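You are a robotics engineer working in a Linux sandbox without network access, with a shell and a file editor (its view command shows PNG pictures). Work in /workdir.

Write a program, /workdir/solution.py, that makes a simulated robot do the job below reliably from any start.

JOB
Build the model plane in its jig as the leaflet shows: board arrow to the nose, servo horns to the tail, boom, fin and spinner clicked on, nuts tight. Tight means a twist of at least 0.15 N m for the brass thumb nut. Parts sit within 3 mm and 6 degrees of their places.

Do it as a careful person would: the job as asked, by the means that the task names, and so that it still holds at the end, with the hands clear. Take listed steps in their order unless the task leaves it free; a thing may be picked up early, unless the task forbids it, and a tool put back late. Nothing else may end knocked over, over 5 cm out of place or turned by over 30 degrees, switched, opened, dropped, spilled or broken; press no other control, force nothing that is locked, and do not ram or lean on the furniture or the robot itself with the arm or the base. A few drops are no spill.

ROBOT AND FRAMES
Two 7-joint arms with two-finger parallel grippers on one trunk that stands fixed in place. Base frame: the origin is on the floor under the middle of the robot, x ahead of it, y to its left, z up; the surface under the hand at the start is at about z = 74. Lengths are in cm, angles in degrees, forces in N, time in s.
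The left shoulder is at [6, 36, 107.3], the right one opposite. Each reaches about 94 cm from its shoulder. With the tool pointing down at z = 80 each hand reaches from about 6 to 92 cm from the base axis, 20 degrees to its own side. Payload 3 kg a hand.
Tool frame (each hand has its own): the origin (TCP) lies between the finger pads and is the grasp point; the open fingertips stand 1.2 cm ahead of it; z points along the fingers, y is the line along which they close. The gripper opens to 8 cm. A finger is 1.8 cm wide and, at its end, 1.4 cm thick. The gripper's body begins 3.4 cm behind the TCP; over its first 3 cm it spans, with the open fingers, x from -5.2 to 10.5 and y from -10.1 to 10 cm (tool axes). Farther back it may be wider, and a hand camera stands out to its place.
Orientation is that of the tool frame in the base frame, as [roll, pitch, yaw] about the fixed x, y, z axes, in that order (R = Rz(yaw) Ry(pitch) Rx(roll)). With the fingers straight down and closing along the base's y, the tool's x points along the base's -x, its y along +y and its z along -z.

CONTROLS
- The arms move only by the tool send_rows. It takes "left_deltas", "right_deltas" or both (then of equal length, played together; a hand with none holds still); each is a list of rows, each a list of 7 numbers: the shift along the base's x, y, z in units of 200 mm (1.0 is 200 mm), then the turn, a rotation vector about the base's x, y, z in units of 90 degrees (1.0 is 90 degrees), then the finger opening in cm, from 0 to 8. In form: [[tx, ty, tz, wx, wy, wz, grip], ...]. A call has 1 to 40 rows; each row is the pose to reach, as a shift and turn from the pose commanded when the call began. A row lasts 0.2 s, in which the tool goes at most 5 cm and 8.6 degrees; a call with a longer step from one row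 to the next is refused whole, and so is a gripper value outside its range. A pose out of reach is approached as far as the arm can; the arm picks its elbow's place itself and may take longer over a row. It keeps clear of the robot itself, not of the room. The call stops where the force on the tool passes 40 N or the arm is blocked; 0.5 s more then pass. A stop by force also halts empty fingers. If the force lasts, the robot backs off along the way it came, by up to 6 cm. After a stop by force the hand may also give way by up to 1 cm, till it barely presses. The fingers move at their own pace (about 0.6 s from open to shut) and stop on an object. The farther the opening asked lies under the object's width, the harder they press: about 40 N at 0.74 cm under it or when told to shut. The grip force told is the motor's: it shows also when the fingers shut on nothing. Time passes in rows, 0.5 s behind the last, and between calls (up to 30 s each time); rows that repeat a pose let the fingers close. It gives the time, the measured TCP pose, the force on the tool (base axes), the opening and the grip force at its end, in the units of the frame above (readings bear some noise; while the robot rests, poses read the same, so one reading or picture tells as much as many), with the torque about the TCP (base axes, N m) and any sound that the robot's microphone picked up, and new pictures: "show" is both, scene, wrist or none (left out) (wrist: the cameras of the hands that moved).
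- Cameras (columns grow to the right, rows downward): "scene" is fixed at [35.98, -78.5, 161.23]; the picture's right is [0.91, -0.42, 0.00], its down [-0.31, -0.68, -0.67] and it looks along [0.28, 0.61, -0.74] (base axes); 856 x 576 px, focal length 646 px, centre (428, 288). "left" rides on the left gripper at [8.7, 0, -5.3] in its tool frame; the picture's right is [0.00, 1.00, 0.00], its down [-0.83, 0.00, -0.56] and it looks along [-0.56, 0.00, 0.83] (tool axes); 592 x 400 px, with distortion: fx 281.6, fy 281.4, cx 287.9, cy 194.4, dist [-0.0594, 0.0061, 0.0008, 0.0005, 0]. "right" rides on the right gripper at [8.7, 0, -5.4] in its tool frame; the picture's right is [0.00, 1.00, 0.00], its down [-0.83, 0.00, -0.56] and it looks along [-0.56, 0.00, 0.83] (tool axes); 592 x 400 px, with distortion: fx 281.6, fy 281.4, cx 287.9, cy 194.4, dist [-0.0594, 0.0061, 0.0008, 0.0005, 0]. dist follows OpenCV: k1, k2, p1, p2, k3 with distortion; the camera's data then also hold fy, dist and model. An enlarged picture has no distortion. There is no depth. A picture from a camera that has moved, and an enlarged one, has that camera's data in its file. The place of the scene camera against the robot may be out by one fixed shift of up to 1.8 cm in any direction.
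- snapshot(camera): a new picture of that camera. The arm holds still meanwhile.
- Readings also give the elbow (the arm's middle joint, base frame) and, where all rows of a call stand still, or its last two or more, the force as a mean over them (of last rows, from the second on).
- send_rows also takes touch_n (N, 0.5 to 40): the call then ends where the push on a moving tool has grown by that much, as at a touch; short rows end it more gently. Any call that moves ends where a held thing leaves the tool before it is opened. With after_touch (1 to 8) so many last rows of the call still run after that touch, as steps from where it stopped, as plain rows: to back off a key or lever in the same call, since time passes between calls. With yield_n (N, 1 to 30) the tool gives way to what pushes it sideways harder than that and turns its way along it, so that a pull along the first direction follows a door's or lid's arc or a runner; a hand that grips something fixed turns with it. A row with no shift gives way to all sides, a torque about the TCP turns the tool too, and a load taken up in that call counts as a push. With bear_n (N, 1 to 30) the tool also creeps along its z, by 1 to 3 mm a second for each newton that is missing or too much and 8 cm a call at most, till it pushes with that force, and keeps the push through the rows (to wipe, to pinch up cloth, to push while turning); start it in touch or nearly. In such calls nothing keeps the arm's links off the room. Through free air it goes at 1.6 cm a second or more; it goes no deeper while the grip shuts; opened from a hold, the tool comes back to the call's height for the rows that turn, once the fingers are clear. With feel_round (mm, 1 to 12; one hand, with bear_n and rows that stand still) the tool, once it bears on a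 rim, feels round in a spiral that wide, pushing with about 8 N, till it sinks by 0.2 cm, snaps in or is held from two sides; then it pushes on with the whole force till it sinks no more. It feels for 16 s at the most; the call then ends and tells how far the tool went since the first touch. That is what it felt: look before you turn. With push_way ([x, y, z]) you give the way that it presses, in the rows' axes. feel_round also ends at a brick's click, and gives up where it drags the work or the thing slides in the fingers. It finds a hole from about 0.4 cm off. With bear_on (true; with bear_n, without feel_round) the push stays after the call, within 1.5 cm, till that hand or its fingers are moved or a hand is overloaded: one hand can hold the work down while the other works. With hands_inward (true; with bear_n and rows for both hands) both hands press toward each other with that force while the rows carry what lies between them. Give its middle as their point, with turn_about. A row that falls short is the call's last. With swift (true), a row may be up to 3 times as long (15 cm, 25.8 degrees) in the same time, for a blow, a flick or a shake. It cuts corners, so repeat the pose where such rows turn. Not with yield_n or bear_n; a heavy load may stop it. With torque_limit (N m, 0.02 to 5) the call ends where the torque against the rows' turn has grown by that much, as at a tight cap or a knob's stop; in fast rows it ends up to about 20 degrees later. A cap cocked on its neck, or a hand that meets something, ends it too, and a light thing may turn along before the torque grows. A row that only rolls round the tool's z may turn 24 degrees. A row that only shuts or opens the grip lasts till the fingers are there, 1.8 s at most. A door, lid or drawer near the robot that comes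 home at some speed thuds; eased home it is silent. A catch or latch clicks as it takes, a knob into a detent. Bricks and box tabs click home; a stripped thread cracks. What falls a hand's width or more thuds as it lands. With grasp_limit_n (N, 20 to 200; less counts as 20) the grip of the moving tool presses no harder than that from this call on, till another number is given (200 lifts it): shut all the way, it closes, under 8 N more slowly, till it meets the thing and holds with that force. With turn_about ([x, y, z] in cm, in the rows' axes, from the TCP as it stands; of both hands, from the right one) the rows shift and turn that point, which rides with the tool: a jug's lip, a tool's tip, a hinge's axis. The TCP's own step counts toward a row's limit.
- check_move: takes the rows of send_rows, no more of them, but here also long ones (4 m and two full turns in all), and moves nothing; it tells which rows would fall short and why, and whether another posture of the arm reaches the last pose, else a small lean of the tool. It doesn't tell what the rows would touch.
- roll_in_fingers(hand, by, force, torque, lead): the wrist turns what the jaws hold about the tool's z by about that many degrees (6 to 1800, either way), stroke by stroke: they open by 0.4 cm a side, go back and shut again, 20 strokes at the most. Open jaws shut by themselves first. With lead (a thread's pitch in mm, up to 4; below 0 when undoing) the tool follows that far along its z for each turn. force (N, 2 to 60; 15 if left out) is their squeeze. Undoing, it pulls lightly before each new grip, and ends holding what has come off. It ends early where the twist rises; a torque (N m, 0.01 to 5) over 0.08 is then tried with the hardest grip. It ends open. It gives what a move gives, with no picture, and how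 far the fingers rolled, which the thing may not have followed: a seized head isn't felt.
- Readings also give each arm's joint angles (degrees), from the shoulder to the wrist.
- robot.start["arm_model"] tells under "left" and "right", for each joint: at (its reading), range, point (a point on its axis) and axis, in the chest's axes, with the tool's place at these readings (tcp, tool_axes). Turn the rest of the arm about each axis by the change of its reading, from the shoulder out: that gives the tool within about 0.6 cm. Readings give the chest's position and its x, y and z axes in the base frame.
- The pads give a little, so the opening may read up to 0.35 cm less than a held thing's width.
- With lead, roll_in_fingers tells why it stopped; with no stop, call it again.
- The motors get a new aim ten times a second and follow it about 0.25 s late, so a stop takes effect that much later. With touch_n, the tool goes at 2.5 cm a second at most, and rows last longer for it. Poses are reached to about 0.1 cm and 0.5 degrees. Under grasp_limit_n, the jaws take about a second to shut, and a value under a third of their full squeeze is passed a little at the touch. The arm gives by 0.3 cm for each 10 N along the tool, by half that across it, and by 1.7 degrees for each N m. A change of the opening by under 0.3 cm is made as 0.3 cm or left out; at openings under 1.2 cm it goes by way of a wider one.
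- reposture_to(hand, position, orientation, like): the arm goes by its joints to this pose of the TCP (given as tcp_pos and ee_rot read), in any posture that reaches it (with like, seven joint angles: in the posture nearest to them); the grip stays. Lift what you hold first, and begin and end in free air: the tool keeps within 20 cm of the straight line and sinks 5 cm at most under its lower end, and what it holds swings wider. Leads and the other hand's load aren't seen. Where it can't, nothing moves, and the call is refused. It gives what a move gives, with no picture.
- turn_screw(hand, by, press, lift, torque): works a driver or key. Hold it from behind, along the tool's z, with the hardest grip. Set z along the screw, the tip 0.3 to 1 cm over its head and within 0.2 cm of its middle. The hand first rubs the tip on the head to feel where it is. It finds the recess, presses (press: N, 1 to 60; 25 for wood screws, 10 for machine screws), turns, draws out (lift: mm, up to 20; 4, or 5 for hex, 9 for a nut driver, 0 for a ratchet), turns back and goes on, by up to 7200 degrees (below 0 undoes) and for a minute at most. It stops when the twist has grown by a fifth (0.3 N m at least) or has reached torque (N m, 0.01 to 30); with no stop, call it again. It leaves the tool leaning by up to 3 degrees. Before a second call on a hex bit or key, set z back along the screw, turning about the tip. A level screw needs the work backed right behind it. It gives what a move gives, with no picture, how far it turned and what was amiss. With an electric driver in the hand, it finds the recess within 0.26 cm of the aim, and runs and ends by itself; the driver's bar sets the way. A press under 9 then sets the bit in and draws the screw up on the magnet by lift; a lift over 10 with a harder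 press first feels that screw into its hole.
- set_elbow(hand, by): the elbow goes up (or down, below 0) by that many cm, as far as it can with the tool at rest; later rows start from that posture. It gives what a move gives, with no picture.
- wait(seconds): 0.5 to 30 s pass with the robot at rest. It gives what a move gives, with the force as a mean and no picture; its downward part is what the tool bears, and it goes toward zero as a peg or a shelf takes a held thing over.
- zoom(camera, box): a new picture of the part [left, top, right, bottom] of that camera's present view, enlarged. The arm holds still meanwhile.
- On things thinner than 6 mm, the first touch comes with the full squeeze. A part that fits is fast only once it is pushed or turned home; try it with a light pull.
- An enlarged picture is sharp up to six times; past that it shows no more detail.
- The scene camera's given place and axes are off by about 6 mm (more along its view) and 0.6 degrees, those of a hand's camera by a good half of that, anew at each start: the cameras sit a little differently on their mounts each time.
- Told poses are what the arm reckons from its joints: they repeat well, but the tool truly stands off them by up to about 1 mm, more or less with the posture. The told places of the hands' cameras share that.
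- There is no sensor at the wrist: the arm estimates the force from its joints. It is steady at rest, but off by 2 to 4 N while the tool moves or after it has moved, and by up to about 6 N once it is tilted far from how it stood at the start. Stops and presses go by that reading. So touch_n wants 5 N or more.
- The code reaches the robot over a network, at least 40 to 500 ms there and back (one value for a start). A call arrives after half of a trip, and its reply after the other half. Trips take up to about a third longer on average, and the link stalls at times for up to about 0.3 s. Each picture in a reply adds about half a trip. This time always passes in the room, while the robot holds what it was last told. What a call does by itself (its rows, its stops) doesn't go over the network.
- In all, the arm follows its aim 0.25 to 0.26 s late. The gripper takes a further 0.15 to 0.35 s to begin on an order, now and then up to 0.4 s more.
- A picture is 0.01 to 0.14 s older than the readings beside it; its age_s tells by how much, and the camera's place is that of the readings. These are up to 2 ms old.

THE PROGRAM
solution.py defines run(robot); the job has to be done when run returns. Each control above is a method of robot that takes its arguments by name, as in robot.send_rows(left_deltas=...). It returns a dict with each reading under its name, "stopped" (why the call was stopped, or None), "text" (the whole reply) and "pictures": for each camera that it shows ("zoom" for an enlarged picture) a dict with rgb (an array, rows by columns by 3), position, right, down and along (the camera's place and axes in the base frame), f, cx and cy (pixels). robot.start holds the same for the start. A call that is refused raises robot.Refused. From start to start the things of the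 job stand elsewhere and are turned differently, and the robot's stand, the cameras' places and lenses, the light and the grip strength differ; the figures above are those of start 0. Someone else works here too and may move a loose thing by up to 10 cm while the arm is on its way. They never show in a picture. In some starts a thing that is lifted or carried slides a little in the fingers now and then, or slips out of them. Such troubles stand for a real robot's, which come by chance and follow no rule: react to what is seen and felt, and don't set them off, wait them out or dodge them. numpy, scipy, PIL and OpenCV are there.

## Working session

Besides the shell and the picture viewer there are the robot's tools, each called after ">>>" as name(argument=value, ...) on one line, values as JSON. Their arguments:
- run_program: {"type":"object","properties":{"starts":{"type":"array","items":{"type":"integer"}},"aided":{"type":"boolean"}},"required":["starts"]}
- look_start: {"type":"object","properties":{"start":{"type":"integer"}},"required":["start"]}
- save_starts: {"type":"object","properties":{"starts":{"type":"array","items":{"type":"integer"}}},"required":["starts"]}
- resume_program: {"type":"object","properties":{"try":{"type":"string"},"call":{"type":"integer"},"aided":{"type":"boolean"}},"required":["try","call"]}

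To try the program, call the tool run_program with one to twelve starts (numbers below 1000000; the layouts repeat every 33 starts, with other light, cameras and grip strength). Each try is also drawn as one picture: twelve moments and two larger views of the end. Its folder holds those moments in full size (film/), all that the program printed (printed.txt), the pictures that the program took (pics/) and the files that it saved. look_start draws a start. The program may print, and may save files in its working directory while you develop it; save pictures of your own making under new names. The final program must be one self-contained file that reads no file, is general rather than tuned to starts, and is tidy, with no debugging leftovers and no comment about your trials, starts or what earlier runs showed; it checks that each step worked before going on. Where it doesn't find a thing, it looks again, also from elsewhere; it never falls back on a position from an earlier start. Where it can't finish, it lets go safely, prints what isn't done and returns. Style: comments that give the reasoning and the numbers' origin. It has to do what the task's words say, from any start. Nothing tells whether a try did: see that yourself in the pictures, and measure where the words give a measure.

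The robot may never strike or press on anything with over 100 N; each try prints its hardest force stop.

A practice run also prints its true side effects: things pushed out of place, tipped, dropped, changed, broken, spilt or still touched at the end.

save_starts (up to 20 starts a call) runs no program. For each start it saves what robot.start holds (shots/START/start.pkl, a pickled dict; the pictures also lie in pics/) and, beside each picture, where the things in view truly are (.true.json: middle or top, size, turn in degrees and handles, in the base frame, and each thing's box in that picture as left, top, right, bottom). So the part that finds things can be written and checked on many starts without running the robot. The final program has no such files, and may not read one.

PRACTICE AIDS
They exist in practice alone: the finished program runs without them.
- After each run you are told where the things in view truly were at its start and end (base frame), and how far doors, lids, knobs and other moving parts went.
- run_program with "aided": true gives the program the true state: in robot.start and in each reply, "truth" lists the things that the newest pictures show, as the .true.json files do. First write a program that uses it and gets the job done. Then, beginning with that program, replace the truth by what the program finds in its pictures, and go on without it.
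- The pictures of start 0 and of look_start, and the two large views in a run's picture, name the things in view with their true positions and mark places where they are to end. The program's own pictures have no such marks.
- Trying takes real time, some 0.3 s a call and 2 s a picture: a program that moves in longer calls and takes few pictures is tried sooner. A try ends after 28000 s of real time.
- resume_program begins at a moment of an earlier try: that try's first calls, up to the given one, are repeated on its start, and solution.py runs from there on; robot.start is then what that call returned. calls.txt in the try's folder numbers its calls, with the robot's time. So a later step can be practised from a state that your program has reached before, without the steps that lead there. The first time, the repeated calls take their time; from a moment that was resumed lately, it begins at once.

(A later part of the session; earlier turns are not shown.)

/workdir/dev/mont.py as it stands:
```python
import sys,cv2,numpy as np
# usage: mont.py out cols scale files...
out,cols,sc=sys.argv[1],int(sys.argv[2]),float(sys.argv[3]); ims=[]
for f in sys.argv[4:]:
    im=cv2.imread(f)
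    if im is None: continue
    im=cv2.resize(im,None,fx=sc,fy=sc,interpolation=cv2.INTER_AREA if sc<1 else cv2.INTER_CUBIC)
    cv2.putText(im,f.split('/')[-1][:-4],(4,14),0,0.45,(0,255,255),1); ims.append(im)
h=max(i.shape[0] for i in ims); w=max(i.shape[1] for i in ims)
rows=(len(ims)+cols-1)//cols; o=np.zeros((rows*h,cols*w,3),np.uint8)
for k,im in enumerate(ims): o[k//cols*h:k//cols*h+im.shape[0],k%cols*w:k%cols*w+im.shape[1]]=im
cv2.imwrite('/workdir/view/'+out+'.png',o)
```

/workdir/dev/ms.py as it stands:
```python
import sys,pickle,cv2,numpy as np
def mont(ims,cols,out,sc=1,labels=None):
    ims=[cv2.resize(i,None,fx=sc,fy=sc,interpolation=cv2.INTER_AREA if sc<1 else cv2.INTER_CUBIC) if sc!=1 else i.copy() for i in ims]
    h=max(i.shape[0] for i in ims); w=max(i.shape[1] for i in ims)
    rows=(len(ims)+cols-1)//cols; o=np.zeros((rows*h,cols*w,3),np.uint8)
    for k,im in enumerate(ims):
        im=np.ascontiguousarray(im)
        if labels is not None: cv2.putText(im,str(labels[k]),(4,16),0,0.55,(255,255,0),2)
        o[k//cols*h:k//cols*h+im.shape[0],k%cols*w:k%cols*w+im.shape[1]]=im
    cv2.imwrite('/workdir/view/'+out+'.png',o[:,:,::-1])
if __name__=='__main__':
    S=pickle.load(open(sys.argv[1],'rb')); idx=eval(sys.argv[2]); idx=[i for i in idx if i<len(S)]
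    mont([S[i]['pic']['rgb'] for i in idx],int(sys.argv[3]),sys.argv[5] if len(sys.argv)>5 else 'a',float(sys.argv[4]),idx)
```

>>> resume_program(try="runs/009_start11", call=55)

```text
start 11: the program ran to its end; ended at 78 s after 4 calls; force stops 1, the hardest at 40 N; side effects: none; picture: runs/010_start11/film.png
truly, at the start (base frame, cm): yellow battery middle [63.7, 32.2, 75.1], turned 72.0 degrees; purple receiver middle [53.1, 4.6, 74.9], turned 4.0 degrees; tail servo middle [46.9, 6.1, 75.8], turned 115.0 degrees; tail servo middle [43.9, 25.4, 75.8], turned -178.0 degrees; blue spacer middle [46.6, 13.7, 74.6], turned 103.0 degrees; blue spacer middle [80.8, 5.0, 74.6], turned 156.0 degrees; blue spacer middle [77.2, -0.1, 74.6], turned 4.0 degrees; blue spacer middle [45.5, -27.0, 74.6], turned -64.0 degrees; controller board middle [75.6, -18.3, 74.5], turned 45.0 degrees; cardboard tailplane middle [49.8, 46.7, 74.6], turned 111.0 degrees; green-tipped wing middle [45.6, -41.5, 75.5], turned -69.0 degrees; red-tipped wing middle [77.1, -36.9, 75.5], turned -16.0 degrees; wing bridge middle [91.0, 25.2, 74.4], turned 0.0 degrees; red motor middle [40.7, -2.7, 76.7], turned 160.0 degrees; small propeller middle [79.9, 18.2, 74.5], turned 98.0 degrees; tail boom middle [69.6, 18.7, 75.9], turned -87.0 degrees
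truly, at the end (base frame, cm): yellow battery middle [63.7, 32.2, 75.1], turned 72.0 degrees; purple receiver middle [53.1, 4.6, 74.9], turned 4.0 degrees; tail servo middle [46.9, 6.1, 75.8], turned 115.0 degrees; tail servo middle [43.9, 25.4, 75.8], turned -178.0 degrees; blue spacer middle [46.6, 13.7, 74.6], turned 103.0 degrees; blue spacer middle [80.8, 5.0, 74.6], turned 156.0 degrees; blue spacer middle [77.2, -0.1, 74.6], turned 4.0 degrees; blue spacer middle [45.5, -27.0, 74.6], turned -64.0 degrees; controller board middle [75.6, -18.3, 74.5], turned 45.0 degrees; cardboard tailplane middle [49.8, 46.7, 74.6], turned 111.0 degrees; green-tipped wing middle [45.6, -41.5, 75.5], turned -69.0 degrees; red-tipped wing middle [77.1, -36.9, 75.5], turned -16.0 degrees; wing bridge middle [91.0, 25.2, 74.4], turned 0.0 degrees; red motor middle [40.7, -2.7, 76.7], turned 160.0 degrees; small propeller middle [79.9, 18.2, 74.5], turned 98.0 degrees; tail boom middle [69.6, 18.7, 75.9], turned -87.0 degrees
t: 76.1
left_tcp_pos: [34.95, 49.98, 112.05]
left_ee_rot: [179.9, -0.1, 180.0]
left_contact_force: [-1.7, -0.7, 1.7]
left_mean force: [-2.1, -4.43, 2.38]
left_ft_torque: [0.06, -0.1, -0.08]
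left_finger_gap: 8.0
left_grasp_force: 0.1
left_joint angles: [-8.5, -45.0, -14.1, 150.0, -10.4, 74.4, -15.7]
left_elbow: [-10.8, 35.5, 135.31]
right_tcp_pos: [47.08, -49.98, 88.19]
right_ee_rot: [179.9, 16.3, -79.8]
right_contact_force: [-0.8, -1.1, 1.1]
right_mean force: [1.35, -1.02, -1.16]
right_ft_torque: [0.06, 0.07, 0.02]
right_finger_gap: 8.0
right_grasp_force: 0.0
right_joint angles: [47.3, 14.0, -68.8, 141.8, 36.7, 48.7, -150.5]
right_elbow: [18.8, -33.5, 137.19]
right joints allow a turn about the tool's z of: [290.0, -60.0]
chest position: [-0.01, -0.01, 107.31]
chest axes: [[1.0, 0.0001, 0.0], [-0.0001, 1.0, 0.0001], [0.0, -0.0001, 1.0]]
stops so far: 1, the hardest at 40 N
stopped in row 5 (left hand): the force on the tool passed its limit at 40 N (the readings are from after the stop); the commanded pose is now the measured one
['stopped', 'text', 't', 'left_tcp_pos', 'left_ee_rot', 'left_contact_force', 'left_mean force', 'left_ft_torque', 'left_finger_gap', 'left_grasp_force', 'left_joint angles', 'left_elbow', 'right_tcp_pos', 'right_ee_rot', 'right_contact_force', 'right_mean force', 'right_ft_torque', 'right_finger_gap', 'right_grasp_force', 'right_joint angles', 'right_elbow', "right joints allow a turn about the tool's z of", 'chest position', 'chest axes', 'stops so far', 'stopped in row 5 (left hand)', 'pictures', 'arm_model']
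t: 77.3
left_tcp_pos: [34.95, 49.98, 112.05]
left_ee_rot: [179.9, -0.1, 180.0]
left_contact_force: [-1.2, 0.8, 0.6]
left_mean force: [-1.14, 0.61, 0.74]
left_ft_torque: [-0.1, -0.09, -0.13]
left_finger_gap: 8.0
left_grasp_force: 0.0
left_joint angles: [-8.5, -45.0, -14.1, 150.0, -10.4, 74.4, -15.7]
left_elbow: [-10.8, 35.5, 135.31]
right_tcp_pos: [47.08, -49.98, 88.21]
right_ee_rot: [179.9, 16.3, -79.9]
right_contact_force: [-0.8, -1.1, 1.0]
right_mean force: [-0.76, -1.13, 1.06]
right_ft_torque: [0.07, 0.08, 0.01]
right_finger_gap: 8.0
right_grasp_force: 0.1
right_joint angles: [47.3, 14.0, -68.8, 141.9, 36.7, 48.7, -150.4]
right_elbow: [18.8, -33.5, 137.19]
chest position: [-0.01, -0.0, 107.31]
chest axes: [[1.0, 0.0, 0.0], [0.0, 1.0, 0.0], [0.0, 0.0, 1.0]]
stops so far: 1, the hardest at 40 N
```

View /workdir/view/a.png

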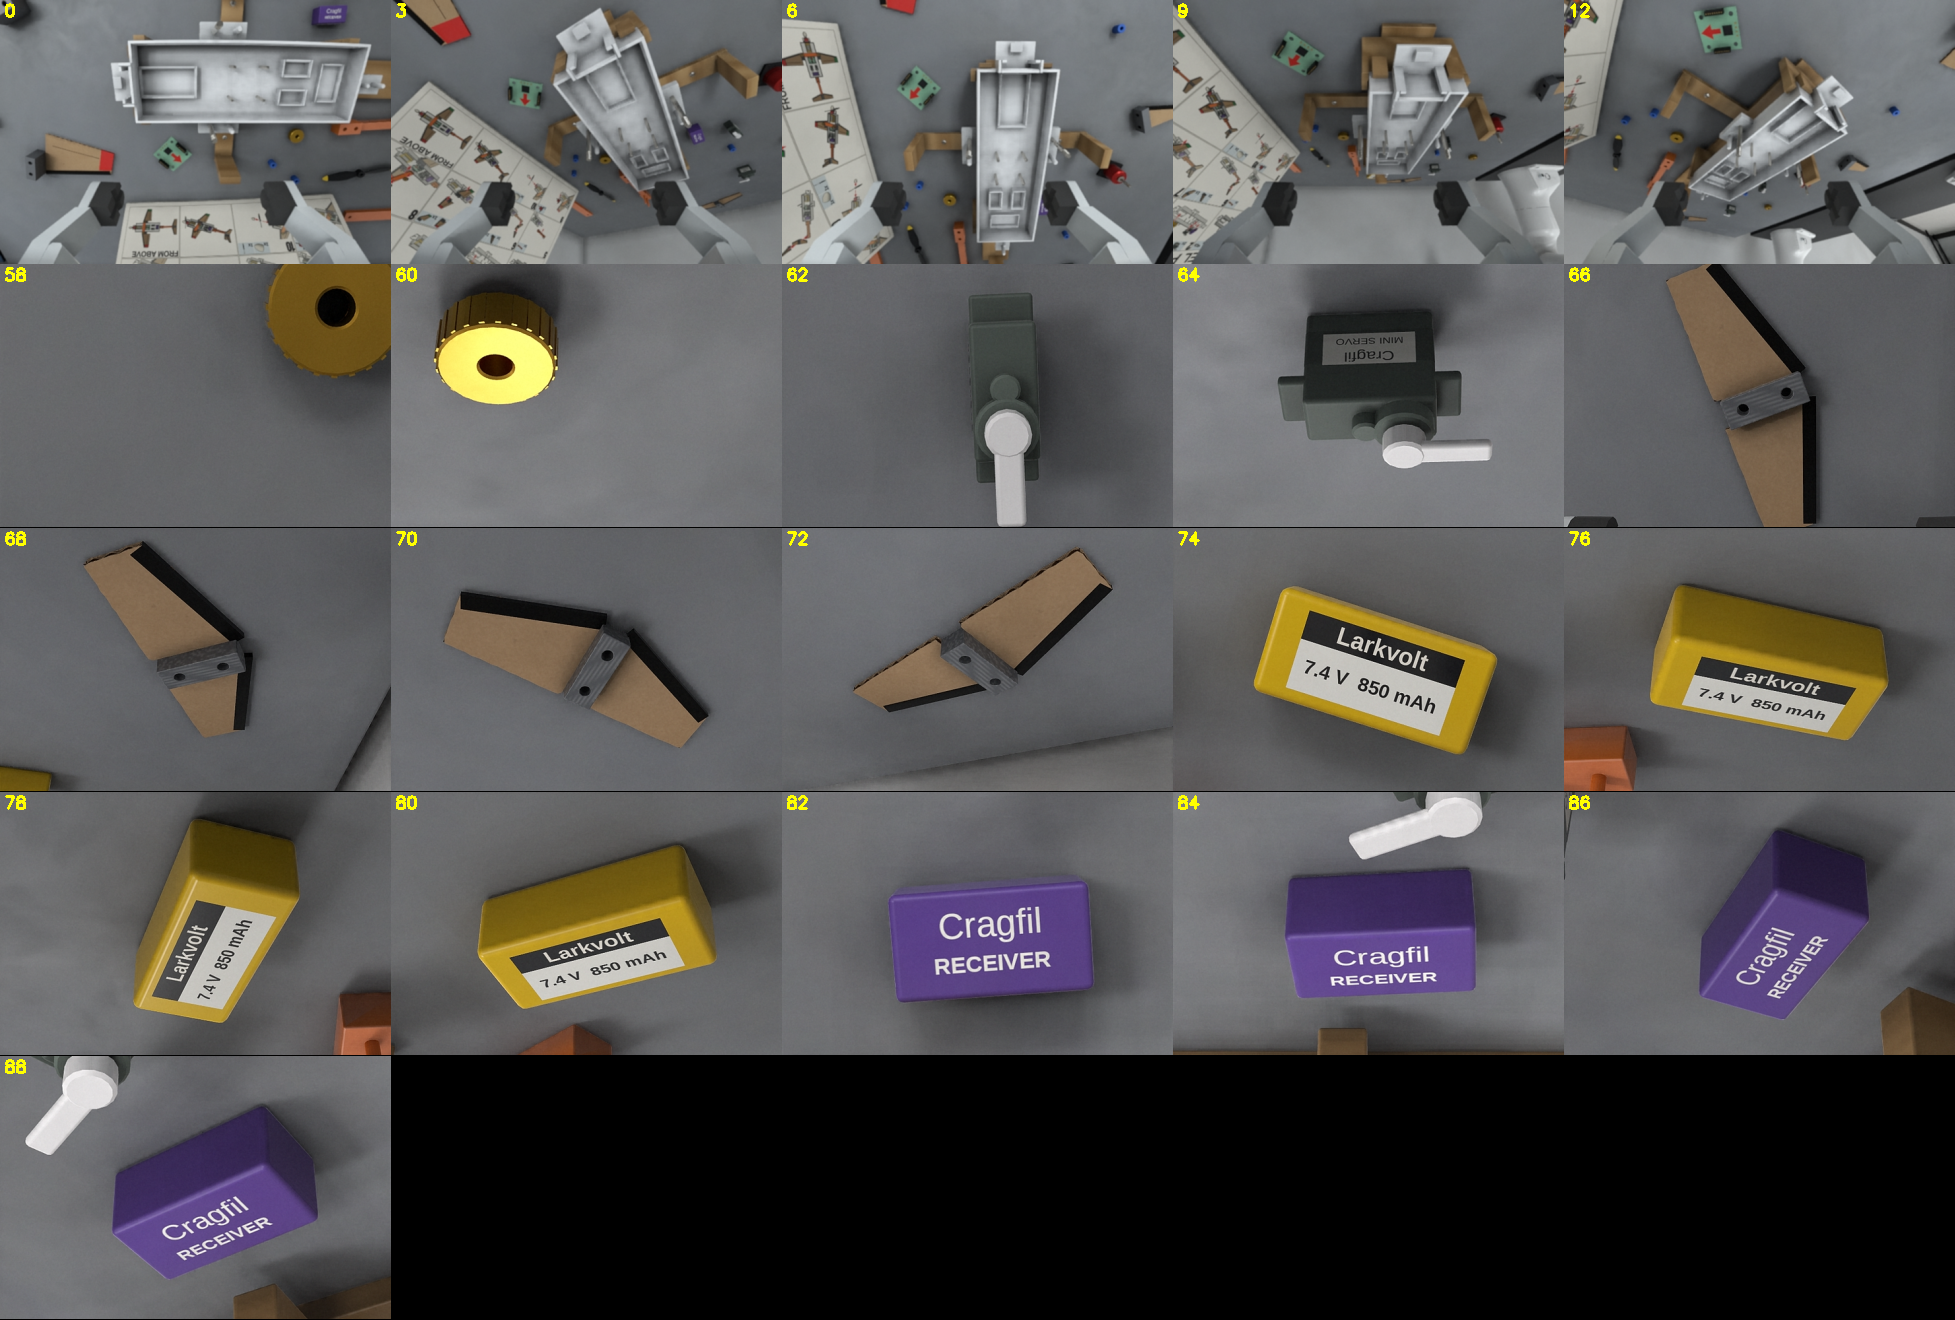

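```bash
cd /workdir; ls runs/010_start11/pics; python3 dev/mont.py a 2 1 $(ls runs/010_start11/pics/*.png | tail -3) runs/009_start11/film/10*.png runs/009_start11/film/09*.png; python3 dev/ms.py runs/009_start10/shots.pkl "range(15,57)" 6 0.55 b
```

```text
068_right.json
068_right.png
071_scene.json
071_scene.png
072_left.json
072_left.png
073_right.json
073_right.png
```

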